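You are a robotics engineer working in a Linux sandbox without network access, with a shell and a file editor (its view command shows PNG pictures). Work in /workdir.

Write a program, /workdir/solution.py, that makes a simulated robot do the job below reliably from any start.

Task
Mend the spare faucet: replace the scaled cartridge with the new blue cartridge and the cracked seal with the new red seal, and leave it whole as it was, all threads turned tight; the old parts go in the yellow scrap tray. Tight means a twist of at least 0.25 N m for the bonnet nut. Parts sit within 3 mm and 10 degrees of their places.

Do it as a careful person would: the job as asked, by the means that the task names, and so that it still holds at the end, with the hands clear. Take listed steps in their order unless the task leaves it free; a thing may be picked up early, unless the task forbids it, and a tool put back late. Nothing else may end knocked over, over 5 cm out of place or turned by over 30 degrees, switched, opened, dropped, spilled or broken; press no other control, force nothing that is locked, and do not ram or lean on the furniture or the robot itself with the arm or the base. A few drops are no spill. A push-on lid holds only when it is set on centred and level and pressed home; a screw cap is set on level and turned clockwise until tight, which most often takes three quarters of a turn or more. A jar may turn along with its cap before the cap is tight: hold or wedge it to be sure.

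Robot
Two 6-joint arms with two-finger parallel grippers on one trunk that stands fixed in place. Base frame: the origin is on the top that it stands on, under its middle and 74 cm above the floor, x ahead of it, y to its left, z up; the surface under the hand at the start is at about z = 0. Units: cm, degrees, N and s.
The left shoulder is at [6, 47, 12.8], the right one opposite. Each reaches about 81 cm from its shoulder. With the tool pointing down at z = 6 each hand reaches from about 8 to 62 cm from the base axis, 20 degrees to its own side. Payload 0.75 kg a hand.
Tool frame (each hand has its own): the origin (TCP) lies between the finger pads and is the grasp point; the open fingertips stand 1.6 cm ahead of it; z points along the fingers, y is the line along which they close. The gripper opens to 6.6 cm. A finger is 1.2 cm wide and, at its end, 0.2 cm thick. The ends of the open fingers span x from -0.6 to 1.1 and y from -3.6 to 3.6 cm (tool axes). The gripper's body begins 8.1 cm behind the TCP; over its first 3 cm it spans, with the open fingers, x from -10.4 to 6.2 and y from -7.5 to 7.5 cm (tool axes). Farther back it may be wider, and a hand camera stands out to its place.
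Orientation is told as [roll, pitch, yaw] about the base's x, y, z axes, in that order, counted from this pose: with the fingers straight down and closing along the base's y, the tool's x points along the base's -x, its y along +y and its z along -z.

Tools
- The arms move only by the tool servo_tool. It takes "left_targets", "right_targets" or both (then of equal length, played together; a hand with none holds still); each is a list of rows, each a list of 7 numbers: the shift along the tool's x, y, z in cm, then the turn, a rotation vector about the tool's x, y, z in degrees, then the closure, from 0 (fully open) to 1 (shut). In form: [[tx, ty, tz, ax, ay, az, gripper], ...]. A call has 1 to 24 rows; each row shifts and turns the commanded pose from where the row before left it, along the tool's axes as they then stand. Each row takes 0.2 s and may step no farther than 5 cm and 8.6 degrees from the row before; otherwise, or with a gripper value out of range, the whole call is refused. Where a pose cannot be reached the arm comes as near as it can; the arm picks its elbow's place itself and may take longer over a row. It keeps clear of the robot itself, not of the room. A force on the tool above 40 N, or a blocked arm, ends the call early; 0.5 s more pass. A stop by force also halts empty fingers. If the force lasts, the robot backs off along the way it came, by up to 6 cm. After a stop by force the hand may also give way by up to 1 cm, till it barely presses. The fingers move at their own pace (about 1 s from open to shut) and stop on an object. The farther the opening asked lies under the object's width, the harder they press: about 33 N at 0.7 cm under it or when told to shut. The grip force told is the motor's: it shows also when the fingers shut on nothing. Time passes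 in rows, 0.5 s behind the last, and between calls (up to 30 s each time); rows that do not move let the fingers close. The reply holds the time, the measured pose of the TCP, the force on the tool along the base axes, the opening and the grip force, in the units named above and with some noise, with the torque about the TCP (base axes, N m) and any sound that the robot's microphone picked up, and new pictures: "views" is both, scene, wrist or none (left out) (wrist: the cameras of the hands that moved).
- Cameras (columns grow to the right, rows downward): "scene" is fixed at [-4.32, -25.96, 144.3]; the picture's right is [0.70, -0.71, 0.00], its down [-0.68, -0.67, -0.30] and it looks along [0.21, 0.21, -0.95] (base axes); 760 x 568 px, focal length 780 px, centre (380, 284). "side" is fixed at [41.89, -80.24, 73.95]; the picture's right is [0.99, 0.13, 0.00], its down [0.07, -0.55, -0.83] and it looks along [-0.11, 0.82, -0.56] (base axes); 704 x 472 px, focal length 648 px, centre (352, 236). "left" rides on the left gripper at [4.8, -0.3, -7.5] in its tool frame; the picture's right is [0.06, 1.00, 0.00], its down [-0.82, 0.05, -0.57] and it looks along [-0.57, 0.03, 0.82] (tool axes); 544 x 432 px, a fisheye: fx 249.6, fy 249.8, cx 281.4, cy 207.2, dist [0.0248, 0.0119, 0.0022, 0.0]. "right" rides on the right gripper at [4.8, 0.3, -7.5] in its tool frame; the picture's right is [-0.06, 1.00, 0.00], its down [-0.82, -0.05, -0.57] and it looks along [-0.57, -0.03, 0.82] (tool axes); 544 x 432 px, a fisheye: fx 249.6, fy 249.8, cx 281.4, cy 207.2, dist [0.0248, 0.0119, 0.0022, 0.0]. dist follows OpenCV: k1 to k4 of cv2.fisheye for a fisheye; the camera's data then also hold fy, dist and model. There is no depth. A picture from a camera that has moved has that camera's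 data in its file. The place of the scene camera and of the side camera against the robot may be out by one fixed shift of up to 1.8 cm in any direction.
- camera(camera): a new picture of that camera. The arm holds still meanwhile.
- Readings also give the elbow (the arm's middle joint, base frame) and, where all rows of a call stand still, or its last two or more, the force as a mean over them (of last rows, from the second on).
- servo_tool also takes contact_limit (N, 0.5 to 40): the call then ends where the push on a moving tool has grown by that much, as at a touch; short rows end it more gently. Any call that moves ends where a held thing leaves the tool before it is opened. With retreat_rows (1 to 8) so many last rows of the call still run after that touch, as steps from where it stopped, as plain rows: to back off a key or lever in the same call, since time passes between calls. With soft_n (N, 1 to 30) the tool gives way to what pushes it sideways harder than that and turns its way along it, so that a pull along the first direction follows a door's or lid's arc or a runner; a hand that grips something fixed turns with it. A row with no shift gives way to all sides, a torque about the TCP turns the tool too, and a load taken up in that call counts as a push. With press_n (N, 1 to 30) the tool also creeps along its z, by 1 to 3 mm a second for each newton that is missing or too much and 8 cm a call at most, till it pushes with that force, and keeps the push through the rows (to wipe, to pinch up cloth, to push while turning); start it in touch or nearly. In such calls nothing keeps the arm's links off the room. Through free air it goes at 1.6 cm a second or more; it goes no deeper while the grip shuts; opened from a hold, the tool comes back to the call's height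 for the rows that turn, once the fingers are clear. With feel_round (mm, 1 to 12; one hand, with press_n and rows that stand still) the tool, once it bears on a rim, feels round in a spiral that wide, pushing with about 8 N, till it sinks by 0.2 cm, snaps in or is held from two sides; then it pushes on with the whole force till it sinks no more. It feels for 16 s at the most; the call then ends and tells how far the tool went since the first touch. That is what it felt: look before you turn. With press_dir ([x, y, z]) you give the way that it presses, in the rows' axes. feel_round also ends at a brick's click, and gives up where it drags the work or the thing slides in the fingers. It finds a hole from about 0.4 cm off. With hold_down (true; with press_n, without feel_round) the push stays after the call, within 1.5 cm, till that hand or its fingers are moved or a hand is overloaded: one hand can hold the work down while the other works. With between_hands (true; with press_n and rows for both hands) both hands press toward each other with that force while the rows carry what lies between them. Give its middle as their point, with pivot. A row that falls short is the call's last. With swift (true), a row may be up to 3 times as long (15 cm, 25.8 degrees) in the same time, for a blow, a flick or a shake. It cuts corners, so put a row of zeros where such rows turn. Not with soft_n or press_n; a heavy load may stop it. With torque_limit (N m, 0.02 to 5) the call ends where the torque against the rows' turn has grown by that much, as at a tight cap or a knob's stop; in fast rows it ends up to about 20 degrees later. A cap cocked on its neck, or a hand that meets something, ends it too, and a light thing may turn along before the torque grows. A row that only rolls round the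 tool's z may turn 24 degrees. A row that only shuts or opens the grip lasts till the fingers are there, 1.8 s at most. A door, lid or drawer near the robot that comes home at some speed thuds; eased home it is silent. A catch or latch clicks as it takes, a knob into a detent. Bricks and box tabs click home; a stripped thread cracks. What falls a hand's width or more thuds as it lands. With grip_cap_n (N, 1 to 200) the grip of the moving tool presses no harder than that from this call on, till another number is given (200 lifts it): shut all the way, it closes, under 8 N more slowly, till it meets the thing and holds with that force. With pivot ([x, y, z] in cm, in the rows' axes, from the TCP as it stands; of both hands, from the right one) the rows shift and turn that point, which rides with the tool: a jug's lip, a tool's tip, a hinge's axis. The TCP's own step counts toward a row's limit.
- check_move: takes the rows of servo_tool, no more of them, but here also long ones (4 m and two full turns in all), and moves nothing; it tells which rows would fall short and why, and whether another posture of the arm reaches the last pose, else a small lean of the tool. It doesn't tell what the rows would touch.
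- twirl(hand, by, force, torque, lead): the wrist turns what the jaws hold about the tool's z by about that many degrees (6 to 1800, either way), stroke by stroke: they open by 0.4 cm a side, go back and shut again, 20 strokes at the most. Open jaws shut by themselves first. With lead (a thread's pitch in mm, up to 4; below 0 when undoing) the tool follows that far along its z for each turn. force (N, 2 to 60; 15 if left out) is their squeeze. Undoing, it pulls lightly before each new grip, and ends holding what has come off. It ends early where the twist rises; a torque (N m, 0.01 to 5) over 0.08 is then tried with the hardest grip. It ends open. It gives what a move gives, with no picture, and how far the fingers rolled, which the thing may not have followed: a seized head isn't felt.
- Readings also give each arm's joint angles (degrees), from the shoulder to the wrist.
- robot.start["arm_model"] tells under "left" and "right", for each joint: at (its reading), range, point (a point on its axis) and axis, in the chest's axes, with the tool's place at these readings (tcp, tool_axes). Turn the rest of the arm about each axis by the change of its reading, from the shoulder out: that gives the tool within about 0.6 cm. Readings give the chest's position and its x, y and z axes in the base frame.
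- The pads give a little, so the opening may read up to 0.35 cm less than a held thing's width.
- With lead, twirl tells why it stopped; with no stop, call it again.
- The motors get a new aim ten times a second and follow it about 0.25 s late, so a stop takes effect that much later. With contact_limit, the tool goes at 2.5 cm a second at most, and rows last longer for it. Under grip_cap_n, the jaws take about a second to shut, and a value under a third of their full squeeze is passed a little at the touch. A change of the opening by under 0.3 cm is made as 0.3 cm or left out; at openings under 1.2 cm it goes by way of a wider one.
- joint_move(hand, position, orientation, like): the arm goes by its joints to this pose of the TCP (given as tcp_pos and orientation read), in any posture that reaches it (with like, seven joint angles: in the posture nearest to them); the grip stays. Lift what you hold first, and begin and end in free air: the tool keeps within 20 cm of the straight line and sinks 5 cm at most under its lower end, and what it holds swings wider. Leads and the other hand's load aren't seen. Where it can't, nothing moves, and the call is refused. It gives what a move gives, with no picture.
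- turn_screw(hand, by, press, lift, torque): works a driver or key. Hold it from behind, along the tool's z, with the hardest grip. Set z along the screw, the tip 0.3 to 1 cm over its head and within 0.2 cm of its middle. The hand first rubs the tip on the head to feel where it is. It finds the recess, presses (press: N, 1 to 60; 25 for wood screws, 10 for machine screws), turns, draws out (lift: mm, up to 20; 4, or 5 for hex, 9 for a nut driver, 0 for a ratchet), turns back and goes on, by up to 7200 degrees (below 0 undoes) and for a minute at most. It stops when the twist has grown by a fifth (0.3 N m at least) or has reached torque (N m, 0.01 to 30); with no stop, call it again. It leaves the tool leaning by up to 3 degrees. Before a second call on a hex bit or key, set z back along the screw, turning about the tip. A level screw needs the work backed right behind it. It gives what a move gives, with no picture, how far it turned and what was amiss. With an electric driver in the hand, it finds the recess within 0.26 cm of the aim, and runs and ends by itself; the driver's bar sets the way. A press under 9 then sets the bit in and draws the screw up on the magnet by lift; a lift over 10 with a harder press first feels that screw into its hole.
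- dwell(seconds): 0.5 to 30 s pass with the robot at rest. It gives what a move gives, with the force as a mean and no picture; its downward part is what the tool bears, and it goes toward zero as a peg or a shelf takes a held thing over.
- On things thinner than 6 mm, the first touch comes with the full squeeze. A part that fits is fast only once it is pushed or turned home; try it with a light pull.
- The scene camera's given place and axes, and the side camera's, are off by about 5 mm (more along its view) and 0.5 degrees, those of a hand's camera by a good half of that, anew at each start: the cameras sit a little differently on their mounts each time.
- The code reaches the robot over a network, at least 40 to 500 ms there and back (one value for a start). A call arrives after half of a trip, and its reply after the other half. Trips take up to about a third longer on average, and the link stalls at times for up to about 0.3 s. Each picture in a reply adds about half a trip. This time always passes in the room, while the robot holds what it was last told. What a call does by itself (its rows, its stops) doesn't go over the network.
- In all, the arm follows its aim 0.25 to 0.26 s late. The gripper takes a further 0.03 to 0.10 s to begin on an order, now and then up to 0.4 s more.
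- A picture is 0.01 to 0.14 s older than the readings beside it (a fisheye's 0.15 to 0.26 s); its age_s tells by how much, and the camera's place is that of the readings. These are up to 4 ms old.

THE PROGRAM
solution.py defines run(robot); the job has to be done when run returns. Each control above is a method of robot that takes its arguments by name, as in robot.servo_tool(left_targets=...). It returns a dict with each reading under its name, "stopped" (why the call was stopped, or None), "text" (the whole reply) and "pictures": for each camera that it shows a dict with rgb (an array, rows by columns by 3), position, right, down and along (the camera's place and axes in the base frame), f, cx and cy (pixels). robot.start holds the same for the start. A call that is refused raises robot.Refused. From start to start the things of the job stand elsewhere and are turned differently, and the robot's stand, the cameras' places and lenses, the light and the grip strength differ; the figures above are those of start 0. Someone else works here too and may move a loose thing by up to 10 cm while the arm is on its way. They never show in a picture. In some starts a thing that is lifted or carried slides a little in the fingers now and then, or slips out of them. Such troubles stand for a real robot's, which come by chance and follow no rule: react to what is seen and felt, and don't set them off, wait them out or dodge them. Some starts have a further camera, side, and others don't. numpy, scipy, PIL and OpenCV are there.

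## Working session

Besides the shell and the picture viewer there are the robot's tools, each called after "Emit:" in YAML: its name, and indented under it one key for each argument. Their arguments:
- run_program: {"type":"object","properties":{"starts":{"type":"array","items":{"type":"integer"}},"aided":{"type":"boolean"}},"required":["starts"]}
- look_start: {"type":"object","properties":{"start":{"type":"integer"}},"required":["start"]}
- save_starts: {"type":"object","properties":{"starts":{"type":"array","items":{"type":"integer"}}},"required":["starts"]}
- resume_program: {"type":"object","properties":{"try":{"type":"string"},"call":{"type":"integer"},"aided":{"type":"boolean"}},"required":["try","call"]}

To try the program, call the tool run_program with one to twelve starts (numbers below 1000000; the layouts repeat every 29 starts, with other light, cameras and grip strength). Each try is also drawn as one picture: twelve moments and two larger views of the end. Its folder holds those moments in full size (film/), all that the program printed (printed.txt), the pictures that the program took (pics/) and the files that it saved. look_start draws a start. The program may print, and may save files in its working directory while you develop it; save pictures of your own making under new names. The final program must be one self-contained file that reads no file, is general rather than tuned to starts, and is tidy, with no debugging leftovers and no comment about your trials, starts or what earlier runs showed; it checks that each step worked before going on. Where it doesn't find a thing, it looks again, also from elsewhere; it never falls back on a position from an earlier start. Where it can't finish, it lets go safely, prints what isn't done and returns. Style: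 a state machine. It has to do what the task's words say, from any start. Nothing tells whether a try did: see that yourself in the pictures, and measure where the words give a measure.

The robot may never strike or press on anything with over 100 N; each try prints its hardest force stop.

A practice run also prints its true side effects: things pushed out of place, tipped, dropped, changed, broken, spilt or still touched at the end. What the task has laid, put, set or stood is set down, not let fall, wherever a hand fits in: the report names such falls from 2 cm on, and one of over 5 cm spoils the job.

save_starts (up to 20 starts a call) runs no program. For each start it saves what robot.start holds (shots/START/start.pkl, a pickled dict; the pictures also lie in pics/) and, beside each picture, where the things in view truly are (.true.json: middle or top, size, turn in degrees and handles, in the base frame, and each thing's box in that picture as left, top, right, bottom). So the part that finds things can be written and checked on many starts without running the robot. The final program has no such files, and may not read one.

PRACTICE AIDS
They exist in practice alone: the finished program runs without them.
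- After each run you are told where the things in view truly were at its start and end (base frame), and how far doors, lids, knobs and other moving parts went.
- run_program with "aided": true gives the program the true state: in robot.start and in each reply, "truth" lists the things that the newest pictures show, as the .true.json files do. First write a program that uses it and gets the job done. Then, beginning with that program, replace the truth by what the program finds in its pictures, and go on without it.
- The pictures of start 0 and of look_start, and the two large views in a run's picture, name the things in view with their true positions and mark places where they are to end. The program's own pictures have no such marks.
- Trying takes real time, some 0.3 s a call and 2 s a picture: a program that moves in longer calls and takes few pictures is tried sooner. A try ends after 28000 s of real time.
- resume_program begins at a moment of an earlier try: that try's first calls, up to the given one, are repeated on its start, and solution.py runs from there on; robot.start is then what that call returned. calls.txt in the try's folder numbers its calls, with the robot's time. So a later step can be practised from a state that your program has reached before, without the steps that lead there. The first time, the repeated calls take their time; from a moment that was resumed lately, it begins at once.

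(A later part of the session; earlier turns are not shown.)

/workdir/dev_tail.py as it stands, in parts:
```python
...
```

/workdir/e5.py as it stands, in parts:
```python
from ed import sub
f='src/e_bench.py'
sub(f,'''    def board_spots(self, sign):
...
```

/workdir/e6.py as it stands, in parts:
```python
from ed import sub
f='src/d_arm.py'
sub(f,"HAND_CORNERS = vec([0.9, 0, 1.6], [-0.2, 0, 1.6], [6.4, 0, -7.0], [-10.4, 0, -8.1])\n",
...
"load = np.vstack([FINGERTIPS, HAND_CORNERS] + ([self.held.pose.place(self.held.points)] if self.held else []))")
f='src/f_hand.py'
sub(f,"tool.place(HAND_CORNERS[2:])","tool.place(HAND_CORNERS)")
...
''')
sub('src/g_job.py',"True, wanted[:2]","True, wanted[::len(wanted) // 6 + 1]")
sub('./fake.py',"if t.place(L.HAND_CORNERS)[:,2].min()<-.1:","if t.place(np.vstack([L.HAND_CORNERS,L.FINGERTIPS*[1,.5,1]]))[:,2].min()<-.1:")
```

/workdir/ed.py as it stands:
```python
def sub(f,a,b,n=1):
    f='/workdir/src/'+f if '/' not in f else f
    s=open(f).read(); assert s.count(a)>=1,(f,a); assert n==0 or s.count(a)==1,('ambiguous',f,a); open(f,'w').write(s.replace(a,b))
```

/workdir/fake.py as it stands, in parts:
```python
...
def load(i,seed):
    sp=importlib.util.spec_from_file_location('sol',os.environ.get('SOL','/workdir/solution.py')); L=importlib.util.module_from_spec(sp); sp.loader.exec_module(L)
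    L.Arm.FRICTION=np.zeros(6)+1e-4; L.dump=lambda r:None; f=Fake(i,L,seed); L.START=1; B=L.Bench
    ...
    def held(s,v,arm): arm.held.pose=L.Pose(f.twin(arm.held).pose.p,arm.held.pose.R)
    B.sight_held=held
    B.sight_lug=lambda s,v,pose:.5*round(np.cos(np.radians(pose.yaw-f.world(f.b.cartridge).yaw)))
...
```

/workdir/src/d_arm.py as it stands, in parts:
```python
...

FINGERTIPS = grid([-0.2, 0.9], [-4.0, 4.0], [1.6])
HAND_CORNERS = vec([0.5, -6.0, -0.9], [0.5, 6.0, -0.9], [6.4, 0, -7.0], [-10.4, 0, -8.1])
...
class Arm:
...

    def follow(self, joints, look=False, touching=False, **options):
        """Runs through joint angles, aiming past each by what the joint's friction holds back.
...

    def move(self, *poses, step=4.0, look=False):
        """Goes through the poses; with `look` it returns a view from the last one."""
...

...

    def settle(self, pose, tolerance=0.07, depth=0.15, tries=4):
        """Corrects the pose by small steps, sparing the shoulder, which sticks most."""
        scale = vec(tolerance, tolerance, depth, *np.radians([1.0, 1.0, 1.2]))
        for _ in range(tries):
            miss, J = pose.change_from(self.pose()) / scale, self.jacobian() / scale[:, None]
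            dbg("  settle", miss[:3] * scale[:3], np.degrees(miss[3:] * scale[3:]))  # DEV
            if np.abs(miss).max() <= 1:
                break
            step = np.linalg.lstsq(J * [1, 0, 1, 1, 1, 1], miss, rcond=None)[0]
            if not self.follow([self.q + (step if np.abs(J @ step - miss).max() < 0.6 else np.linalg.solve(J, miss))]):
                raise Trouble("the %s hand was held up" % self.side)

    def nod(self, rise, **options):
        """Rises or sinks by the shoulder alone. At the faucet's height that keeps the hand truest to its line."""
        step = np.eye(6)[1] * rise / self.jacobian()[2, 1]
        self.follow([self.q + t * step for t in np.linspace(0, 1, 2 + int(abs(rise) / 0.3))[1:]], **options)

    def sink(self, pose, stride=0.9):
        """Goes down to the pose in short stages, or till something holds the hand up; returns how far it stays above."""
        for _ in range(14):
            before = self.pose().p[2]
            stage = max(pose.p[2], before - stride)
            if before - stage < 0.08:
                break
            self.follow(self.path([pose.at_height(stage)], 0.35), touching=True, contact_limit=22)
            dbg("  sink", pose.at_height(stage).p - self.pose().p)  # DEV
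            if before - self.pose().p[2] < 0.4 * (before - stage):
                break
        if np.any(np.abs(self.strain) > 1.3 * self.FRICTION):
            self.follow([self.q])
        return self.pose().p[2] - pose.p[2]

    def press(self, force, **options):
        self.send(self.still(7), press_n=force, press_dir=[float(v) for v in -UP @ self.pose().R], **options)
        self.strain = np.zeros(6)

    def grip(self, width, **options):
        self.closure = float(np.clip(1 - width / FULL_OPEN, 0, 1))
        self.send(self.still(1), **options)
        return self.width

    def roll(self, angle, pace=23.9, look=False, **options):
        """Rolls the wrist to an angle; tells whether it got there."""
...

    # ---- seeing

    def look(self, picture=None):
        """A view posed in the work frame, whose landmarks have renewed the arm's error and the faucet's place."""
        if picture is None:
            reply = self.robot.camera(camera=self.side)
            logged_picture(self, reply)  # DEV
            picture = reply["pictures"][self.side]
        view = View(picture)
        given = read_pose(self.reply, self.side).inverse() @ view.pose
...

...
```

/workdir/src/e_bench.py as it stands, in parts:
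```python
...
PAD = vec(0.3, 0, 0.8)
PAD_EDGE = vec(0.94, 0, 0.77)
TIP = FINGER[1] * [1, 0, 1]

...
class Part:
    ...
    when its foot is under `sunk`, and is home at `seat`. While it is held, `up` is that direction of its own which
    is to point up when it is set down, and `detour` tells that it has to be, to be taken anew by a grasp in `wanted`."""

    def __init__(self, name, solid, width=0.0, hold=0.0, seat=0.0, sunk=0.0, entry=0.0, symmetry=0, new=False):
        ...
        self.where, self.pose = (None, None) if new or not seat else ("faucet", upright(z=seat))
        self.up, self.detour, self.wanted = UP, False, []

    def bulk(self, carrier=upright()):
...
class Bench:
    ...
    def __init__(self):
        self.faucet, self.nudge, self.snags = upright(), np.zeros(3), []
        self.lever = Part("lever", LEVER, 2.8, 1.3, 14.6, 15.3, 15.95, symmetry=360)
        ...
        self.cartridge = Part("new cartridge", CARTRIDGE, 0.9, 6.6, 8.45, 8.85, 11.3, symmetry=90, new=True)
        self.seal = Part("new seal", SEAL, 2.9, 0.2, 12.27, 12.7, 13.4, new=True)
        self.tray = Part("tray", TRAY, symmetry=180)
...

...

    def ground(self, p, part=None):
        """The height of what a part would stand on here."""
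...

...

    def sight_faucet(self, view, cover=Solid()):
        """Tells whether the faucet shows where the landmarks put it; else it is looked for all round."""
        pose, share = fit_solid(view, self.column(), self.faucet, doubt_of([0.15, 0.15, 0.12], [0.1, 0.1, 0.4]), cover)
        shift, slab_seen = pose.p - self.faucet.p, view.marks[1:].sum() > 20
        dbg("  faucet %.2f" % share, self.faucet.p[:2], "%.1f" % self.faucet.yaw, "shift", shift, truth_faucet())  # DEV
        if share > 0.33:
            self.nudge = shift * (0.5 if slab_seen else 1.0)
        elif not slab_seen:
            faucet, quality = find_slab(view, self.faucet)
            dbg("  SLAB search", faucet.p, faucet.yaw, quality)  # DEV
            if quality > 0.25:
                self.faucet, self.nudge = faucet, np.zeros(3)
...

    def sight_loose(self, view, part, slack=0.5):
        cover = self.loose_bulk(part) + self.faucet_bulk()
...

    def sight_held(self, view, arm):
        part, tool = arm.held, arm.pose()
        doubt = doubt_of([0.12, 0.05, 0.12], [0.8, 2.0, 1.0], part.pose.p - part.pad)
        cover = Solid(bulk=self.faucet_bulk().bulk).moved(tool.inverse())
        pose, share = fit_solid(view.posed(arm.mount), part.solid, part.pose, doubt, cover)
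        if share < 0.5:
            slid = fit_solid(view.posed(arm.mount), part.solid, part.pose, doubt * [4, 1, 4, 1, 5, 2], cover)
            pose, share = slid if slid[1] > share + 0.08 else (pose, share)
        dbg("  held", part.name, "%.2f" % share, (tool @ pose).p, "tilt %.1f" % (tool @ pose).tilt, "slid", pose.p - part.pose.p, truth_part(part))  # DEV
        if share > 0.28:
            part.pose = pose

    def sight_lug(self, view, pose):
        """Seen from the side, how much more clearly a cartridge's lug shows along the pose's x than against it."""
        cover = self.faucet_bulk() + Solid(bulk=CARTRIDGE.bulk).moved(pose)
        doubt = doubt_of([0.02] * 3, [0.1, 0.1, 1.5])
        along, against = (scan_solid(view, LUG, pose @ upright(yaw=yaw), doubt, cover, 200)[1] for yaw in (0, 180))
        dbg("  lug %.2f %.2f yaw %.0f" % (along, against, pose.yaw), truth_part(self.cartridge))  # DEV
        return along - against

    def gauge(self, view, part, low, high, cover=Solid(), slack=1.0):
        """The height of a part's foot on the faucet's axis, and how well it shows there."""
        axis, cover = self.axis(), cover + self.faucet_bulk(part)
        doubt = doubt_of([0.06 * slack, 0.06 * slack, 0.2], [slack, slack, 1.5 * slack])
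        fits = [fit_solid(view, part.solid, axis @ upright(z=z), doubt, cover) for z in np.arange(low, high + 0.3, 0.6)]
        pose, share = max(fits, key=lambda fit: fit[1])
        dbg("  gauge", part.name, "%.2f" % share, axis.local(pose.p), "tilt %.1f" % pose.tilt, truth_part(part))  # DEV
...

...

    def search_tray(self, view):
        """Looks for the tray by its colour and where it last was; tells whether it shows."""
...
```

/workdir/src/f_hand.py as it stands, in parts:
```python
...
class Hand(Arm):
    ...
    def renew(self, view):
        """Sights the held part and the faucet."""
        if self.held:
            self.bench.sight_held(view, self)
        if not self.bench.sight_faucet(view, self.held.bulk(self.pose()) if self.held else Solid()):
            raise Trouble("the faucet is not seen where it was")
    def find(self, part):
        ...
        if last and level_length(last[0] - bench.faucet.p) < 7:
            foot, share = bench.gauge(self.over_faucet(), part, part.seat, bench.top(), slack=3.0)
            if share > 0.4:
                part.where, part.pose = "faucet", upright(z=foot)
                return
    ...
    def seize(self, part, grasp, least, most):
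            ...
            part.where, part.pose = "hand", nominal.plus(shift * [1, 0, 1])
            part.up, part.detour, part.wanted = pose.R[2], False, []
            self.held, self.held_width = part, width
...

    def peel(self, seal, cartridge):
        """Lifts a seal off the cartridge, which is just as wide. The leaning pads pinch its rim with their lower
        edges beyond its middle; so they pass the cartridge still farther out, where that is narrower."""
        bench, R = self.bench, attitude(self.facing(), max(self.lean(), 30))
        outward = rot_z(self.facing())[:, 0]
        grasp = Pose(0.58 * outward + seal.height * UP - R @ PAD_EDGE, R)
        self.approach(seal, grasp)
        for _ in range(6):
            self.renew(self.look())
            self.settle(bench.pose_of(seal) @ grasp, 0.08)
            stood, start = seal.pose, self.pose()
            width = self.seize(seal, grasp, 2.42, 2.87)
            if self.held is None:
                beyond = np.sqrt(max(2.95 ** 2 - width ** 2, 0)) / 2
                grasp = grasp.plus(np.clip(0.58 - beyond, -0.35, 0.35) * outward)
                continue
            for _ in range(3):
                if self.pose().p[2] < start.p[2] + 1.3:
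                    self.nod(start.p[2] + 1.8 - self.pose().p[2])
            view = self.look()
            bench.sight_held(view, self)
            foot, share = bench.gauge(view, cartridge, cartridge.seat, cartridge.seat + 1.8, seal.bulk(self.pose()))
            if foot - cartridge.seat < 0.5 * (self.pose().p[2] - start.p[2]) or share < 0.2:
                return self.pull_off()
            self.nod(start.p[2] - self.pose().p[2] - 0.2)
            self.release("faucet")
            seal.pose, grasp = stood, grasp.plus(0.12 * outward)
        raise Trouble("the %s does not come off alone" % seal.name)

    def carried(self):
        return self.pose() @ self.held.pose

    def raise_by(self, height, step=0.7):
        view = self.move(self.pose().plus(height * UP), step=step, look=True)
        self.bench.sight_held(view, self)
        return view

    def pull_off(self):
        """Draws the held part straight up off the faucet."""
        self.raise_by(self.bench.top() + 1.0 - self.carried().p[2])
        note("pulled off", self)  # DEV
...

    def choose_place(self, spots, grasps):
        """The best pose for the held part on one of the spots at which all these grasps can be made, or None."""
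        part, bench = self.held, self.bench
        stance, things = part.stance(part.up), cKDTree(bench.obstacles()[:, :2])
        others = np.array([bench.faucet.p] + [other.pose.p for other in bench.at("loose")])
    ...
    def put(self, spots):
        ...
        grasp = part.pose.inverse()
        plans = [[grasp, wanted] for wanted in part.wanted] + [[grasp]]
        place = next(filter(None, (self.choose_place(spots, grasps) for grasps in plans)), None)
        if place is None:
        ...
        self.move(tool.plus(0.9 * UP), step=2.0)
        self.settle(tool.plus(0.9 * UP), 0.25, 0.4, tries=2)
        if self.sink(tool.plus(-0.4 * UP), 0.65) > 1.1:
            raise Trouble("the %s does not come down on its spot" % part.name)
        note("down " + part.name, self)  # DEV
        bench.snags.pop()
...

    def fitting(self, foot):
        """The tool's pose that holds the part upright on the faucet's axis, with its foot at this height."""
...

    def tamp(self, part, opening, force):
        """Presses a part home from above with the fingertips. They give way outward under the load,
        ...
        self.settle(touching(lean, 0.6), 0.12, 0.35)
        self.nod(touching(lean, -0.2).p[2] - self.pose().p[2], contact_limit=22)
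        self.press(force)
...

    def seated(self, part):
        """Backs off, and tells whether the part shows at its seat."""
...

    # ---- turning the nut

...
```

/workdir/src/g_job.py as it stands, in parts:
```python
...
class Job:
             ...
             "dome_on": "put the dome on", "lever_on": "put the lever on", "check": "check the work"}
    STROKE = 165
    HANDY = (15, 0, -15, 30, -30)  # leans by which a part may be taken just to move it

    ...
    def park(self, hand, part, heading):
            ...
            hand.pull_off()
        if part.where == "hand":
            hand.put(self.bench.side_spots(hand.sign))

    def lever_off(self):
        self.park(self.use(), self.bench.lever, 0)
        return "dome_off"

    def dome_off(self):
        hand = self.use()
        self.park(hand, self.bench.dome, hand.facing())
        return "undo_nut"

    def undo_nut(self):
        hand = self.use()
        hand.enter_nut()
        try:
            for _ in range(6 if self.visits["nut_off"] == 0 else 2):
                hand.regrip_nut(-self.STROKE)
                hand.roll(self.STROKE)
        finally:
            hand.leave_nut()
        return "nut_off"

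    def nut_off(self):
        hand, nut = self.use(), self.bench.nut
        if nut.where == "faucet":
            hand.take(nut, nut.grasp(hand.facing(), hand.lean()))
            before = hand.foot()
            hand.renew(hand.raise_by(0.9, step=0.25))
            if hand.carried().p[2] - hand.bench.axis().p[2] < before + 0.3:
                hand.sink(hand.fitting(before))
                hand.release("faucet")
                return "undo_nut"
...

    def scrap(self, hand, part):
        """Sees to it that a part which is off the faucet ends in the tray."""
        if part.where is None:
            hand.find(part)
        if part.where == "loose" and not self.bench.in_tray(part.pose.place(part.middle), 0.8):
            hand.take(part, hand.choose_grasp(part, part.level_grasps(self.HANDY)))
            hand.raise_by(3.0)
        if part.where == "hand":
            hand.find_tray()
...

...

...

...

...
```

```bash
cd /workdir && cp -r src old/src_010 && cat > /tmp/e.py <<'E'
import sys; sys.path.insert(0,'/workdir')
from ed import sub
f='d_arm.py'
s=open('/workdir/src/'+f).read()
a=s.index('    def follow(self'); b=s.index('    def move(self')
s=s[:a]+'''    def follow(self, joints, look=False, touching=False, insist=False, **options):
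        """Runs through joint angles, aiming past each by what the joint's friction holds back. What it falls short
        by counts as strain, which the next move undoes; with `insist`, a joint that stuck keeps some of it."""
        start, last, lead, rows = self.q, self.q, np.zeros(6), []
        aim = self.kin.forward(self.q + self.strain)[0]
        for q in joints:
            moving, way = np.abs(q - last) > np.radians(0.04), np.sign(q - last)
            push = np.clip(insist * way * self.strain, self.FRICTION, 2 * self.FRICTION)
            lead, last = np.where(moving, way * push, lead), np.where(moving, q, last)
            step = aim.inverse() @ self.kin.forward(last + lead)[0]
            turn, aim = rot_vector(step.R), aim @ step
            parts = int(max(np.linalg.norm(step.p) / 4.95, np.degrees(np.linalg.norm(turn)) / 8.55)) + 1
            rows += [[*step.p @ rot(turn * k / parts) / parts, *np.degrees(turn / parts), self.closure] for k in range(parts)]
        rows += self.still(2 * look)
        self.strain = np.zeros(6)
        for k in range(0, len(rows), 24):
            if not self.send(rows[k:k + 24], **options, **({"views": "wrist"} if look and k + 24 >= len(rows) else {})):
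                return False
        strain, sagged = last + lead - self.q, (np.abs(self.q - start) > np.radians(2.5)) & (not touching)
        self.strain = np.where(sagged, np.clip(strain, -self.FRICTION, self.FRICTION), strain)
        return True

    def relax(self):
        """Takes the strain off the joints, which creep under it."""
        if np.any(np.abs(self.strain) > 0.4 * self.FRICTION):
            self.follow([self.q])

'''+s[b:]
a=s.index('    def settle(self'); b=s.index('    def press(self')
s=s[:a]+'''    def settle(self, pose, tolerance=0.07, depth=0.15, tries=4):
        """Corrects the pose by small steps, sparing the shoulder, which sticks most."""
        scale = vec(tolerance, tolerance, depth, *np.radians([1.0, 1.0, 1.2]))
        for k in range(tries):
            miss, J = pose.change_from(self.pose()) / scale, self.jacobian() / scale[:, None]
            dbg("  settle", miss[:3] * scale[:3], np.degrees(miss[3:] * scale[3:]))  # DEV
            if np.abs(miss).max() <= 1:
                break
            step = np.linalg.lstsq(J * (np.arange(6) != SHOULDER), miss, rcond=None)[0]
            if np.abs(J @ step - miss).max() > 0.6:
                step = np.linalg.solve(J, miss)
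            if not self.follow([self.q + step], insist=k > 0):
                raise Trouble("the %s hand was held up" % self.side)
        self.relax()
        dbg("  settled", pose.p - self.pose().p)  # DEV

    def swing(self, joint, rise, **options):
        """Rises or sinks by one joint alone. At the faucet's height the shoulder takes the hand straight
        up or down; the wrist, which is the finest, takes a leaning hand inward as it sinks."""
        step = np.eye(6)[joint] * rise / self.jacobian()[2, joint]
        self.follow([self.q + t * step for t in np.linspace(0, 1, 2 + int(abs(rise) / 0.35))[1:]], **options)

    def lower(self, z):
        """Sinks to a height by short swings of the shoulder."""
        for k in range(7):
            above = self.pose().p[2] - z
            dbg("  lower", self.pose().p, "%.2f" % above)  # DEV
            if above < 0.1:
                break
            self.swing(SHOULDER, -min(above - 0.03, 0.3), insist=k > 0)
        self.relax()

    def sink(self, pose, stride=0.9):
        """Goes down to the pose in short stages, or till something holds the hand up; returns how far it stays above."""
        for _ in range(14):
            before = self.pose().p[2]
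            stage = max(pose.p[2], before - stride)
            if before - stage < 0.08:
                break
            self.follow(self.path([pose.at_height(stage)], 0.35), touching=True, contact_limit=22)
            dbg("  sink", pose.at_height(stage).p - self.pose().p)  # DEV
            if before - self.pose().p[2] < 0.4 * (before - stage):
                break
        self.relax()
        return self.pose().p[2] - pose.p[2]

'''+s[b:]
a=s.index('    def roll(self'); b=s.index('    # ---- seeing')
s=s[:a]+'''    def roll(self, angle, rows=14, look=False, **options):
        """Rolls the wrist to an angle; tells whether it got there."""
        turn = self.rolled() - angle
        rows = max(rows, int(abs(turn) / 23.9) + 1)
        shown = {"views": "wrist"} if look else {}
        return self.send([[0, 0, 0, 0, 0, turn / rows, self.closure]] * rows + self.still(2 * look), **options, **shown)

'''+s[b:]
s=s.replace("def roll(self, angle, rows=14,","def roll(self, angle, rows=1,")
s=s.replace('''FINGERTIPS = grid(''','''SHOULDER, WRIST = 1, 4
FINGERTIPS = grid(''')
open('/workdir/src/'+f,'w').write(s)

f='e_bench.py'
sub(f,'''PAD_EDGE = vec(0.94, 0, 0.77)
''','')
sub(f,'''to be taken anew by a grasp in `wanted`."""''','''to be taken anew by a grasp in `wanted`.
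    `fell` tells that it left the hand without being set down."""''')
sub(f,'''        self.up, self.detour, self.wanted = UP, False, []
''','''        self.up, self.detour, self.wanted, self.fell, self.misfits = UP, False, [], False, 0
''')
sub(f,'self.faucet, self.nudge, self.snags = upright(), np.zeros(3), []','self.faucet, self.nudge, self.lost, self.snags = upright(), np.zeros(3), False, []')
sub(f,'12.27, 12.7, 13.4, new=True','12.27, 12.6, 13.4, new=True')
s=open('/workdir/src/'+f).read()
a=s.index('    def sight_faucet(self'); b=s.index('    def sight_loose(self')
s=s[:a]+'''    def sight_faucet(self, view, cover=Solid()):
        """Tells whether the faucet shows where the landmarks put it."""
        pose, share = fit_solid(view, self.column(), self.faucet, doubt_of([0.15, 0.15, 0.12], [0.1, 0.1, 0.4]), cover)
        shift, slab_seen = pose.p - self.faucet.p, view.marks[1:].sum() > 20
        dbg("  faucet %.2f" % share, self.faucet.p[:2], "%.1f" % self.faucet.yaw, "shift", shift, truth_faucet())  # DEV
        if share > 0.33:
            self.nudge = shift * (0.5 if slab_seen else 1.0)
        self.lost = share < 0.2 and not slab_seen
        return not self.lost

'''+s[b:]
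a=s.index('    def sight_held(self'); b=s.index('    def sight_lug(self')
s=s[:a]+'''    def sight_held(self, view, arm):
        """Renews a held part's pose, which may have slid or turned between the pads; tells whether it shows."""
        part, view = arm.held, view.posed(arm.mount)
        cover = Solid(bulk=self.faucet_bulk().bulk).moved(arm.pose().inverse())

        def tried(turn, slack):
            pivot = Pose(part.pad, rot_y(turn)) @ upright(*-part.pad)
            doubt = doubt_of([0.12, 0.05, 0.12], [0.8, 2.0, 1.0], (pivot @ part.pose).p - part.pad)
            return fit_solid(view, part.solid, pivot @ part.pose, doubt * slack, cover)

        pose, share = tried(0, 1)
        for enough, turns in ((0.5, [0]), (0.35, range(-120, 121, 15))):
            if share < enough:
                slid = max((tried(turn, [4, 1, 4, 1, 5, 2]) for turn in turns), key=lambda fit: fit[1])
                pose, share = slid if slid[1] > max(share + 0.08, 0.8 * enough) else (pose, share)
        dbg("  held", part.name, "%.2f" % share, (arm.pose() @ pose).p, "tilt %.1f" % (arm.pose() @ pose).tilt, "slid", pose.p - part.pose.p, truth_part(part))  # DEV
        if share > 0.28:
            part.pose = pose
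        return share > 0.28

'''+s[b:]
s=s.replace('''        """The height of a part's foot on the faucet's axis, and how well it shows there."""''','''        """The height of a part's foot on the faucet's axis, and how well it shows there. A seal may hang askew."""''')
s=s.replace('''        fits = [fit_solid(view, part.solid, axis @ upright(z=z), doubt, cover) for z in np.arange(low, high + 0.3, 0.6)]
''','''        poses = [upright(z=z) for z in np.arange(low, high + 0.3, 0.6)]
        if part.solid is SEAL:
            poses = poses[:1] + [upright(z=low + 0.55, yaw=yaw) @ Pose(vec(-0.2, 0, 0), rot_y(26)) for yaw in range(0, 360, 20)]
        fits = [fit_solid(view, part.solid, axis @ pose, doubt, cover) for pose in poses]
''')
s=s.replace('''    def search_tray(self, view):''','''    def search_faucet(self, view):
        faucet, quality = find_slab(view, self.faucet)
        dbg("  SLAB search", faucet.p, faucet.yaw, quality)  # DEV
        if quality > 0.35 and view.marks[1:].sum() < 20:
            self.faucet = faucet
        self.nudge, self.lost = np.zeros(3), False

    def search_tray(self, view):''')
open('/workdir/src/'+f,'w').write(s)

f='f_hand.py'
sub(f,'''        if self.held:
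            self.bench.sight_held(view, self)
        if not self.bench.sight_faucet''','''        if self.held and not self.bench.sight_held(view, self):
            raise Trouble("the %s is not seen in the hand" % self.held.name)
        if not self.bench.sight_faucet''')
sub(f,'''            foot, share = bench.gauge(self.over_faucet(), part, part.seat, bench.top(), slack=3.0)
            if share > 0.4:
''','''            view = self.over_faucet()
            foot, share = bench.gauge(view, part, part.seat, bench.top(), slack=3.0)
            if share > 0.33 and bench.right_colour(view, part, bench.axis() @ upright(z=foot)):
''')
sub(f,'''            part.up, part.detour, part.wanted = pose.R[2], False, []''','''            part.up, part.detour, part.wanted, part.fell = pose.R[2], False, [], True''')
s=open('/workdir/src/'+f).read()
a=s.index('    def peel(self'); b=s.index('    def carried(self')
s=s[:a]+'''    def peel(self, seal, cartridge):
        """Lifts a seal off the cartridge, which is just as wide. The leaning fingers feel their way down, so that
        their lowest corners pinch the seal alone; a short lift shows whether the cartridge stays."""
        bench, R = self.bench, attitude(self.facing(), max(self.lean(), 30))
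        stood = seal.pose

        def grasp(height):
            return Pose(height * UP - R @ TIP, R)

        def reach(height):
            tool = bench.axis() @ stood @ grasp(height)
            self.grip(3.7)
            self.settle(tool, 0.2, 0.14)
            self.swing(WRIST, tool.p[2] - self.pose().p[2])
            self.relax()
            note("reached %.2f: %s" % (height, self.pose().p - tool.p), self)  # DEV
            return height + self.pose().p[2] - tool.p[2]

        self.approach(seal, grasp(0.7))
        self.renew(self.look())
        for height in np.arange(0.6, -0.7, -0.12):
            top = reach(height)
            if self.grip(2.3, grip_cap_n=seal.squeeze) > 2.55:
                break
        for depth in (0.18, 0.06, -0.06):
            self.seize(seal, grasp(reach(top - depth)), 2.55, 3.2)
            if self.held is None:
                break
            start = self.pose().p[2]
            self.swing(SHOULDER, 1.8)
            view = self.look(relaxed=True)
            bench.sight_held(view, self)
            foot, share = bench.gauge(view, cartridge, cartridge.seat, cartridge.seat + 1.8, seal.bulk(self.pose()))
            if foot - cartridge.seat < 0.5 * (self.pose().p[2] - start) or share < 0.2:
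                return self.pull_off()
            self.lower(start + 0.1)
            self.release("faucet")
            seal.pose = stood
        seal.where, seal.pose = None, bench.pose_of(seal)
        raise Trouble("the %s does not come off alone" % seal.name)

'''+s[b:]
s=s.replace("view = self.look(relaxed=True)","view = self.look()")
s=s.replace('''    def choose_place(self, spots, grasps):
        """The best pose for the held part on one of the spots at which all these grasps can be made, or None."""
        part, bench = self.held, self.bench
        stance, things = part.stance(part.up), cKDTree''','''    def choose_place(self, spots, up, grasps):
        """The best pose for the held part on one of the spots at which all these grasps can be made, or None."""
        part, bench = self.held, self.bench
        stance, things = part.stance(up), cKDTree''')
s=s.replace('''        plans = [[grasp, wanted] for wanted in part.wanted] + [[grasp]]
        place = next(filter(None, (self.choose_place(spots, grasps) for grasps in plans)), None)''','''        plans = [(part.up, [grasp, wanted]) for wanted in part.wanted] + [(part.up, [grasp]), (self.carried().R[2], [grasp])]
        place = next(filter(None, (self.choose_place(spots, *plan) for plan in plans)), None)''')
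s=s.replace('''        self.settle(tool.plus(0.9 * UP), 0.25, 0.4, tries=2)
''','''        self.settle(tool.plus(0.9 * UP), 0.25, 0.4, tries=2)
        part.fell = False
''')
s=s.replace('''            raise Trouble("the %s does not come down on its spot" % part.name)
''','''            part.fell = True
            raise Trouble("the %s does not come down on its spot" % part.name)
''')
a=s.index('    def fitting(self'); b=s.index('    def tamp(self')
s=s[:a]+'''    def fitting(self, foot, outward=0.0):
        """The tool's pose that holds the part upright over the faucet's axis, with its foot at this height."""
        held = self.held.pose.inverse()
        if not -5 < bearing(-held.R[2, ::-2]) < 48:
            raise Trouble("the %s has turned in the fingers" % self.held.name)
        place = rot_z(self.facing()) @ vec(outward, 0, foot)
        return self.bench.axis() @ upright(*place, 0 if self.held.symmetry else self.facing() - held.yaw) @ held

    def foot(self):
        """The height of the held part's foot on the faucet, by a new view."""
        self.renew(self.look())
        return self.bench.axis().local(self.carried().p)[2]

    def centre(self, foot, outward, tolerance):
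        for _ in range(3):
            goal = self.fitting(foot, outward)
            miss = (goal @ self.held.pose).p - self.carried().p
            dbg("  centre", foot, -miss)  # DEV
            if level_length(miss) < tolerance and abs(miss[2]) < 0.15 + 1.5 * tolerance:
                break
            self.settle(goal, 0.6 * tolerance, 0.1 + tolerance, tries=3)
            self.renew(self.look())

    def come_over(self, outward=0.0):
        """Brings the held part in over the faucet, and down to just above where it has to enter."""
        entry, clear = self.held.entry, self.bench.top() + 1.2
        self.renew(self.travel(self.fitting(clear + 0.3, -4), look=True))
        self.settle(self.fitting(clear + 0.1, -4), 0.6, 0.4, tries=2)
        for foot in np.linspace(clear, entry + 1.1, 1 + int((clear - entry + 1.8) / 3.3)):
            self.renew(self.move(self.fitting(foot), step=1.2, look=True))
            self.centre(foot, 0.0, 0.2)
        self.centre(entry + 0.45, outward, 0.08)

    def fit(self):
        """Lowers the held part onto the faucet till it has gone in, and lets it go there."""
        part = self.held
        self.come_over()
        self.swing(SHOULDER, -1.25, touching=True, contact_limit=22)
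        note("nodded " + part.name, self)  # DEV
        self.sink(self.fitting(part.sunk - 0.9))
        note("sunk " + part.name, self)  # DEV
        for options in (dict(force=8), dict(force=12, feel_round=4), None):
            if self.foot() < part.sunk:
                self.press(6)
                return self.release("faucet")
            if options:
                self.press(**options)
                note("pressed %s" % options, self)  # DEV
        raise Trouble("the %s does not go onto the faucet" % part.name)

    def slip_over(self):
        """Works the held seal over the cartridge's collar: its far side dips in first, and drawn inward it
        lets the near side follow."""
        seal = self.held
        self.come_over(0.2)
        lift = self.fitting(0).p[2]
        self.lower(lift + seal.entry - 0.15)
        note("hooked", self)  # DEV
        self.swing(WRIST, -0.24)
        note("drawn", self)  # DEV
        self.lower(lift + seal.sunk)
        note("lowered", self)  # DEV
        self.release("faucet")

'''+s[b:]
s=s.replace("self.nod(touching(lean, -0.2)","self.swing(SHOULDER, touching(lean, -0.2)")
a=s.index('    def seated(self'); b=s.index('    # ---- turning the nut')
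s=s[:a]+'''    def proud(self, part):
        """Backs off, and returns how far a part on the faucet stands above its seat."""
        foot, share = self.bench.gauge(self.over_faucet(), part, part.seat, part.sunk + 0.6)
        if share < 0.27:
            part.where, part.pose = None, self.bench.pose_of(part)
            raise Trouble("the %s is not seen on the faucet" % part.name)
        part.pose = upright(z=foot)
        return foot - part.seat

'''+s[b:]
open('/workdir/src/'+f,'w').write(s)

f='g_job.py'
sub(f,'''    STROKE = 165
''','')
sub(f,'''                hand.regrip_nut(-self.STROKE)
                hand.roll(self.STROKE)
''','''                hand.regrip_nut(-165)
                hand.roll(165)
''')
sub(f,'''            before = hand.foot()
            hand.renew(hand.raise_by(0.9, step=0.25))
            if hand.carried().p[2] - hand.bench.axis().p[2] < before + 0.3:
                hand.sink(hand.fitting(before))
''','''            tool, before = hand.pose(), hand.carried().p[2]
            hand.raise_by(1.1, step=0.25)
            if hand.carried().p[2] < before + 0.4:
                hand.sink(tool)
''')
s=open('/workdir/src/'+f).read()
a=s.index('    def scrap(self'); b=s.index('    def scrap_seal(self')
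s=s[:a]+'''    def scrap(self, hand, part):
        """Sees to it that a part which is off the faucet ends in the tray. One that fell there is set down anew."""
        if part.where is None:
            hand.find(part)
        if part.where == "loose" and (part.fell or not self.bench.scrapped(part)):
            grasp, part.fell = hand.choose_grasp(part, part.level_grasps(self.HANDY)), False
            if grasp or not self.bench.scrapped(part):
                hand.take(part, grasp)
                hand.raise_by(3.0)
        if part.where == "hand":
            hand.find_tray()
            hand.put(self.bench.tray_spots())
        if part.where is None:
            hand.find(part)
        if not self.bench.scrapped(part):
            raise Trouble("the %s is not seen in the tray" % part.name)

'''+s[b:]
s=s.replace('''        for _ in range(6):
            if part.where == "hand" and part.detour:
''','''        some = 6
        if part.where == "hand" and not part.detour:
            part.misfits += 1
            part.detour, part.wanted = part.misfits % 2 == 0, grasps[::len(grasps) // 6 + 1]
        for _ in range(6):
            if part.where == "hand" and part.detour:
'''.replace("        some = 6\n",""))
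s=s.replace('''        set down anew: turned up by a quarter if it has fallen over, or else where the hand gets at it."""''','''        set down anew: turned up by a quarter if it has fallen over, or else where the hand gets at it.
        So is one that has twice failed to go on."""''')
a=s.index('        if part.where == "hand":\n            hand.fit()'); b=s.index('    def nut_on(self')
s=s[:a]+'''        if part.where == "hand":
            hand.fit()

    def any_heading(self, hand, part):
        return [part.grasp(heading, hand.lean()) for heading in range(0, 360, 15)]

    def fit_cartridge(self):
        hand, part = self.use("right"), self.bench.cartridge
        self.refit(hand, part, [part.grasp(90, hand.lean())])
        if 0.25 < hand.proud(part) < 1.0:
            hand.tamp(part, 0, 15)
            hand.proud(part)
        if part.pose.p[2] > part.seat + 0.25:
            raise Trouble("the new cartridge is not home")
        part.pose = upright(z=part.seat)
        return "fit_seal"

    def fit_seal(self):
        hand, bench, part = self.use("right"), self.bench, self.bench.seal
        self.fetch(hand, part, self.any_heading(hand, part))
        if part.where == "hand":
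            hand.slip_over()
        part.pose = upright(z=part.seat)
        view = hand.over_faucet()
        bench.gauge(view, part, part.seat, part.seat)  # DEV
        if not bench.right_colour(view, part, bench.axis() @ upright(z=part.sunk)):
            part.where, part.pose = None, bench.pose_of(part)
            raise Trouble("the new seal is not seen round the cartridge")
        return "nut_on"

'''+s[b:]
s=s.replace('''            for stroke in range(9):
                foot = hand.regrip_nut(self.STROKE)
                if stroke % 3 == 2 and foot > nut.seat + 0.55:
                    hand.press(8)
                if hand.roll(-self.STROKE, pace=10, torque_limit=0.3):
                    continue
                note("stop", hand)  # DEV
                if foot > nut.seat + 0.35:
                    hand.roll(self.STROKE)
                    continue
                hand.regrip_nut(0)
                if not hand.roll(-16, pace=1.5, torque_limit=0.33):''','''            for stroke in range(16):
                foot = hand.regrip_nut(105)
                if stroke % 4 == 3 and foot > nut.seat + 0.55:
                    hand.press(8)
                if hand.roll(-105, rows=24, torque_limit=0.3):
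                    continue
                note("stop", hand)  # DEV
                if foot > nut.seat + 0.35:
                    hand.roll(165)
                    continue
                hand.regrip_nut(0)
                if not hand.roll(-16, rows=11, torque_limit=0.33):''')
s=s.replace('''        for force in (28, 30, 30):
            if "snap" not in hand.heard:
                hand.tamp(part, opening, force)
        if hand.seated(part) is False or "snap" not in hand.heard:
            raise Trouble("the %s does not snap home" % part.name)
        part.pose = upright(z=part.seat)
''','''        for force in (28, 30, 30, None):
            proud = hand.proud(part)
            if proud < 0.25 and "snap" in hand.heard:
                part.pose = upright(z=part.seat)
                return
            if force is None or part.seat + proud > part.sunk:
                raise Trouble("the %s does not snap home" % part.name)
            hand.tamp(part, opening, force)
''')
s=s.replace('''                hand.grip(min(max(hand.width, hand.held_width) + 1.4, FULL_OPEN))
''','''                hand.grip(min(max(hand.width, hand.held_width) + 1.4, FULL_OPEN))
        if self.bench.lost:
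            hand = next((hand for hand in self.hands.values() if hand.held), None) or self.use()
            self.bench.search_faucet(hand.overlook(self.bench.faucet.p, 28))
''')
open('/workdir/src/'+f,'w').write(s)
sub('e_bench.py','''    def ground(self, p, part=None):''','''    def scrapped(self, part):
        return part.where == "loose" and self.in_tray(part.pose.place(part.middle), 0.8)

    def ground(self, p, part=None):''')
sub('d_arm.py','''        if picture is None:
            reply = self.robot.camera(camera=self.side)
            logged_picture(self, reply)  # DEV
''','''        if picture is None:
            self.relax()
            reply = self.robot.camera(camera=self.side)
            logged_picture(self, reply)  # DEV
''')
E
python3 /tmp/e.py && python3 build.py lib && python3 build.py dev dev_tail.py && sed -i 's/B.sight_held=held/B.sight_held=lambda s,v,arm:held(s,v,arm) or True; B.right_colour=lambda s,v,part,pose:np.hypot(*f.world(f.twin(part)).p[:2])<1/' fake.py && OMP_NUM_THREADS=1 python3 fake.py 0 2 4 13 26 9 21 16
```

```text
@@ 0 t 521 calls 337 pics 94 cpu 6 | -5,12h-76 -7,25h-28 10,10h-94 9,19h-25 7,23h-21 -2,-26h-251 | OK | 
@@ 2 t 511 calls 331 pics 88 cpu 6 | 12,-24h23 -8,-18h48 -0,-25h0 9,20h-10 6,24h-39 | OK | 
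@@ 4 t 556 calls 361 pics 100 cpu 7 | -5,12h-81 -7,25h-38 0,21h-6 9,19h-31 7,23h-28 4,-22h-258 -9,-25h53 | OK | 
@@ 13 t 525 calls 341 pics 93 cpu 6 | 7,-17h34 -4,-14h49 12,-25h22 9,20h-10 6,24h-39 -9,-26h-262 | OK | 
@@ 26 t 526 calls 343 pics 94 cpu 6 | -5,12h-91 -8,25h-53 -0,25h-12 9,19h-40 7,23h-38 -8,-27h-5 | OK | 
@@ 9 t 530 calls 346 pics 94 cpu 6 | -4,12h-91 -7,25h-53 0,25h-12 9,19h-40 7,23h-38 12,-21h-234 | OK | 
@@ 21 t 504 calls 330 pics 88 cpu 5 | 7,-17h34 -5,-14h49 12,-25h22 9,20h-10 6,24h-39 | OK | 
@@ 16 t 491 calls 316 pics 88 cpu 5 | -4,12h-91 -8,25h-53 0,25h-12 9,19h-40 7,23h-38 | OK | 
```

```bash
cd /workdir && cat > t16.py <<'E'
from lg import *
import lib, glob, io, cv2
from multiprocessing import Pool
lib.DBG[:]=[io.StringIO()]
def one(run):
    st,log=load(run); out=[]; seen=set(); ims=[]
    for state,side,pic,info in looks(log):
        if state in('scrap_seal','scrap_cartridge','fit_seal','nut_on') and state not in seen:
            b=bench_at(info); v=view_at(pic,info)
            if np.hypot(*v.pose.p[:2])>13 or v.pose.p[2]<20 or b.at('hand') and state[0]=='s': continue
            seen.add(state); part=b.old_seal if state[0]=='s' else b.seal
            b.sight_faucet(v)
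            foot,share=b.gauge(v,part,part.seat,b.top(),slack=3.0)
            pts=(b.axis()@lib.upright(z=12.6)).place(part.points*[.84,.84,1]); rgb=lib.sample(v.soft,v.project(pts))
            level=np.percentile(v.value[::6,::6],85)
            out.append('%s %.2f %.2f red %.2f dark %.2f'%(state[:9],foot,share,np.percentile(lib.redness(*rgb.T),75),np.percentile(rgb.max(1),40)/level))
            u,w=v.project(b.axis().p+[0,0,12.6]).astype(int); ims.append((run[9:]+state,cv2.getRectSubPix(np.asarray(pic['rgb'],np.uint8),(110,110),(float(u),float(w)))))
    return run,out,ims
if __name__=='__main__':
    all=[]
    for run,out,ims in Pool(6).imap(one,[r[5:] for r in sorted(glob.glob('runs/010_*'))]): print(run,' | '.join(out)); all+=ims
    sheet(all,cols=11,scale=1.3)
E
OMP_NUM_THREADS=1 python3 t16.py
```

```text
010_start0 scrap_sea 12.29 0.52 red -0.03 dark 0.55 | scrap_car 12.45 0.46 red -0.05 dark 0.73 | fit_seal 12.57 0.34 red -0.02 dark 0.48
010_start11 scrap_sea 12.29 0.57 red -0.01 dark 0.52 | scrap_car 12.42 0.50 red -0.01 dark 0.72 | fit_seal 13.02 0.43 red 0.08 dark 0.48 | nut_on 12.76 0.08 red -0.10 dark 0.67
010_start13 scrap_sea 12.32 0.61 red -0.03 dark 0.47 | scrap_car 12.65 0.52 red -0.06 dark 0.64 | fit_seal 12.90 0.40 red 0.44 dark 0.43 | nut_on 13.02 0.09 red -0.16 dark 0.66
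010_start15 scrap_sea 12.31 0.60 red -0.02 dark 0.47 | scrap_car 12.68 0.56 red -0.02 dark 0.70 | fit_seal 12.01 0.52 red 0.07 dark 0.75 | nut_on 12.76 0.11 red -0.10 dark 0.63
010_start16 scrap_sea 12.31 0.54 red 0.01 dark 0.49 | scrap_car 12.45 0.55 red 0.00 dark 0.73 | fit_seal 12.81 0.50 red 0.42 dark 0.37
010_start18 scrap_sea 12.30 0.59 red -0.04 dark 0.53
010_start2 scrap_sea 12.34 0.60 red -0.03 dark 0.43 | scrap_car 12.08 0.55 red -0.04 dark 0.61 | fit_seal 12.73 0.50 red 0.44 dark 0.44 | nut_on 12.90 0.14 red -0.15 dark 0.61
010_start21 scrap_sea 12.31 0.52 red -0.02 dark 0.37 | scrap_car 12.11 0.49 red -0.04 dark 0.63 | fit_seal 13.27 0.33 red 0.47 dark 0.44 | nut_on 12.70 0.13 red -0.13 dark 0.62
010_start28 scrap_sea 12.32 0.55 red -0.04 dark 0.52 | scrap_car 12.44 0.55 red -0.05 dark 0.73 | fit_seal 12.47 0.42 red 0.44 dark 0.51 | nut_on 12.74 0.14 red -0.14 dark 0.68
010_start4 scrap_sea 12.30 0.56 red -0.04 dark 0.53 | scrap_car 12.47 0.55 red -0.05 dark 0.77 | fit_seal 11.84 0.36 red 0.47 dark 0.54 | nut_on 13.05 0.06 red -0.12 dark 0.65
010_start8 scrap_sea 12.29 0.57 red 0.01 dark 0.55 | scrap_car 12.68 0.56 red 0.02 dark 0.72 | fit_seal 12.86 0.42 red 0.43 dark 0.43 | nut_on 13.21 0.15 red -0.08 dark 0.65
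010_start9 scrap_sea 12.28 0.60 red -0.01 dark 0.51 | scrap_car 12.68 0.51 red -0.03 dark 0.75 | fit_seal 12.68 0.32 red 0.46 dark 0.73 | nut_on 12.86 0.11 red -0.13 dark 0.55
```

View /workdir/pics/m.png

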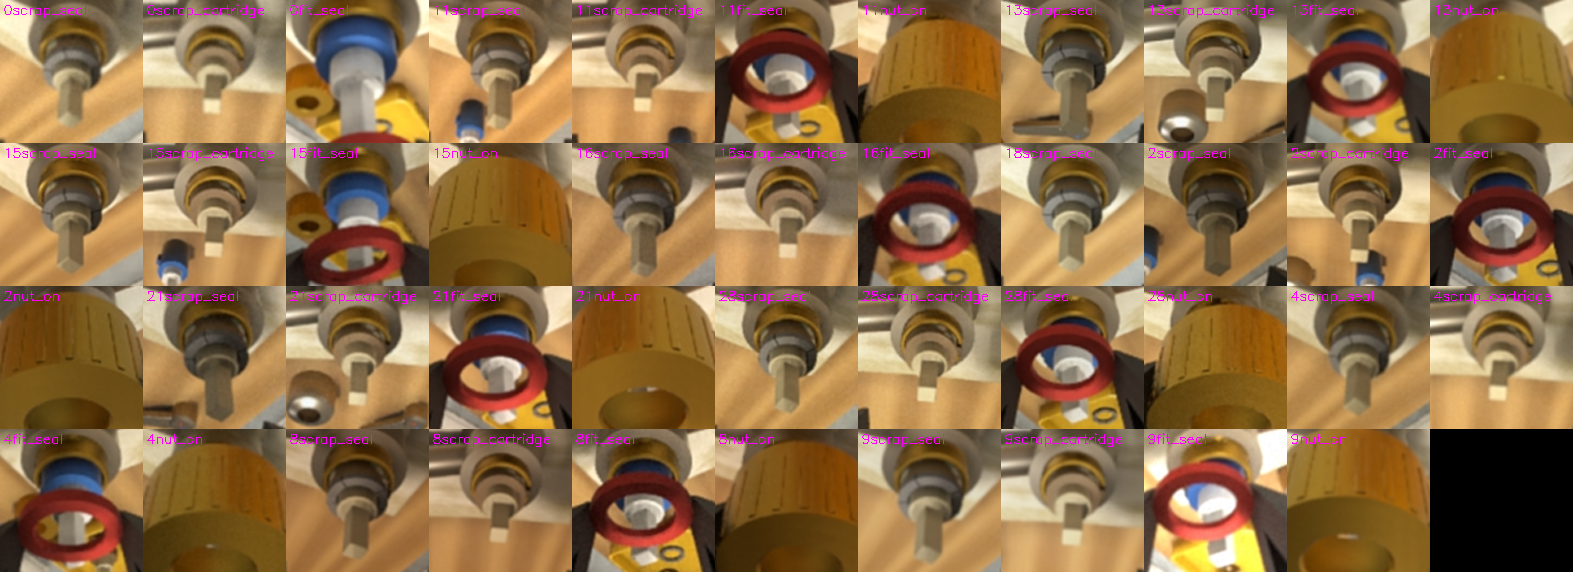

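```bash
cd /workdir && cat > t16.py <<'E'
from lg import *
import lib, glob, io, cv2
from multiprocessing import Pool
lib.DBG[:]=[io.StringIO()]
def one(run):
    st,log=load(run); out=[]; seen={}
    for state,side,pic,info in looks(log):
        if state in('scrap_seal','scrap_cartridge') and seen.get(state,0)<2:
            b=bench_at(info); v=view_at(pic,info)
            if np.hypot(*v.pose.p[:2])>13 or v.pose.p[2]<19 or b.at('hand'): continue
            seen[state]=seen.get(state,0)+1
            b.sight_faucet(v)
            h=lib.bearing(v.pose.p-b.axis().p); ring=np.array([lib.rot_z(h+a)@[1.27,0,12.6] for a in range(-90,91,6)])
            w=lib.sample(v.warmth,v.project(b.axis().p+ring)); c=lib.sample(v.warmth,v.project(b.axis().p+ring*[.6,.6,0]+[0,0,13.38]))
            out.append('%s %.2f %.2f (%.2f)'%(state[6:9],np.percentile(w,25),np.median(w),np.median(c)))
    return run,out
if __name__=='__main__':
    for run,out in Pool(6).imap(one,[r[5:] for r in sorted(glob.glob('runs/010_*'))]): print(run,' | '.join(out))
E
OMP_NUM_THREADS=1 python3 t16.py
```

```text
010_start0 sea 0.07 0.07 (0.17) | sea 0.08 0.10 (0.18) | car 0.22 0.23 (0.16) | car 0.25 0.26 (0.18)
010_start11 sea 0.12 0.12 (0.22) | sea 0.13 0.15 (0.23) | car 0.27 0.28 (0.20) | car 0.31 0.32 (0.24)
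010_start13 sea 0.06 0.06 (0.17) | sea 0.08 0.09 (0.18) | car 0.22 0.23 (0.15) | car 0.23 0.24 (0.15)
010_start15 sea 0.09 0.09 (0.20) | sea 0.10 0.11 (0.21) | car 0.25 0.25 (0.18) | car 0.27 0.27 (0.21)
010_start16 sea 0.08 0.08 (0.19) | sea 0.08 0.10 (0.19) | car 0.24 0.24 (0.17) | car 0.27 0.28 (0.20)
010_start18 sea 0.04 0.05 (0.14) | sea 0.05 0.07 (0.16)
010_start2 sea 0.11 0.12 (0.22) | sea 0.13 0.15 (0.23) | car 0.28 0.29 (0.20) | car 0.28 0.29 (0.20)
010_start21 sea 0.08 0.09 (0.20) | sea 0.08 0.11 (0.20) | car 0.25 0.25 (0.17) | car 0.25 0.26 (0.17)
010_start28 sea 0.10 0.10 (0.19) | sea 0.10 0.10 (0.21) | car 0.25 0.25 (0.18) | car 0.29 0.31 (0.25)
010_start4 sea 0.09 0.09 (0.19) | sea 0.10 0.12 (0.20) | car 0.24 0.24 (0.18) | car 0.27 0.28 (0.21)
010_start8 sea 0.13 0.13 (0.23) | sea 0.13 0.15 (0.25) | car 0.28 0.29 (0.22) | car 0.31 0.31 (0.25)
010_start9 sea 0.06 0.07 (0.16) | sea 0.07 0.09 (0.18) | car 0.21 0.22 (0.15) | car 0.24 0.25 (0.19)
```

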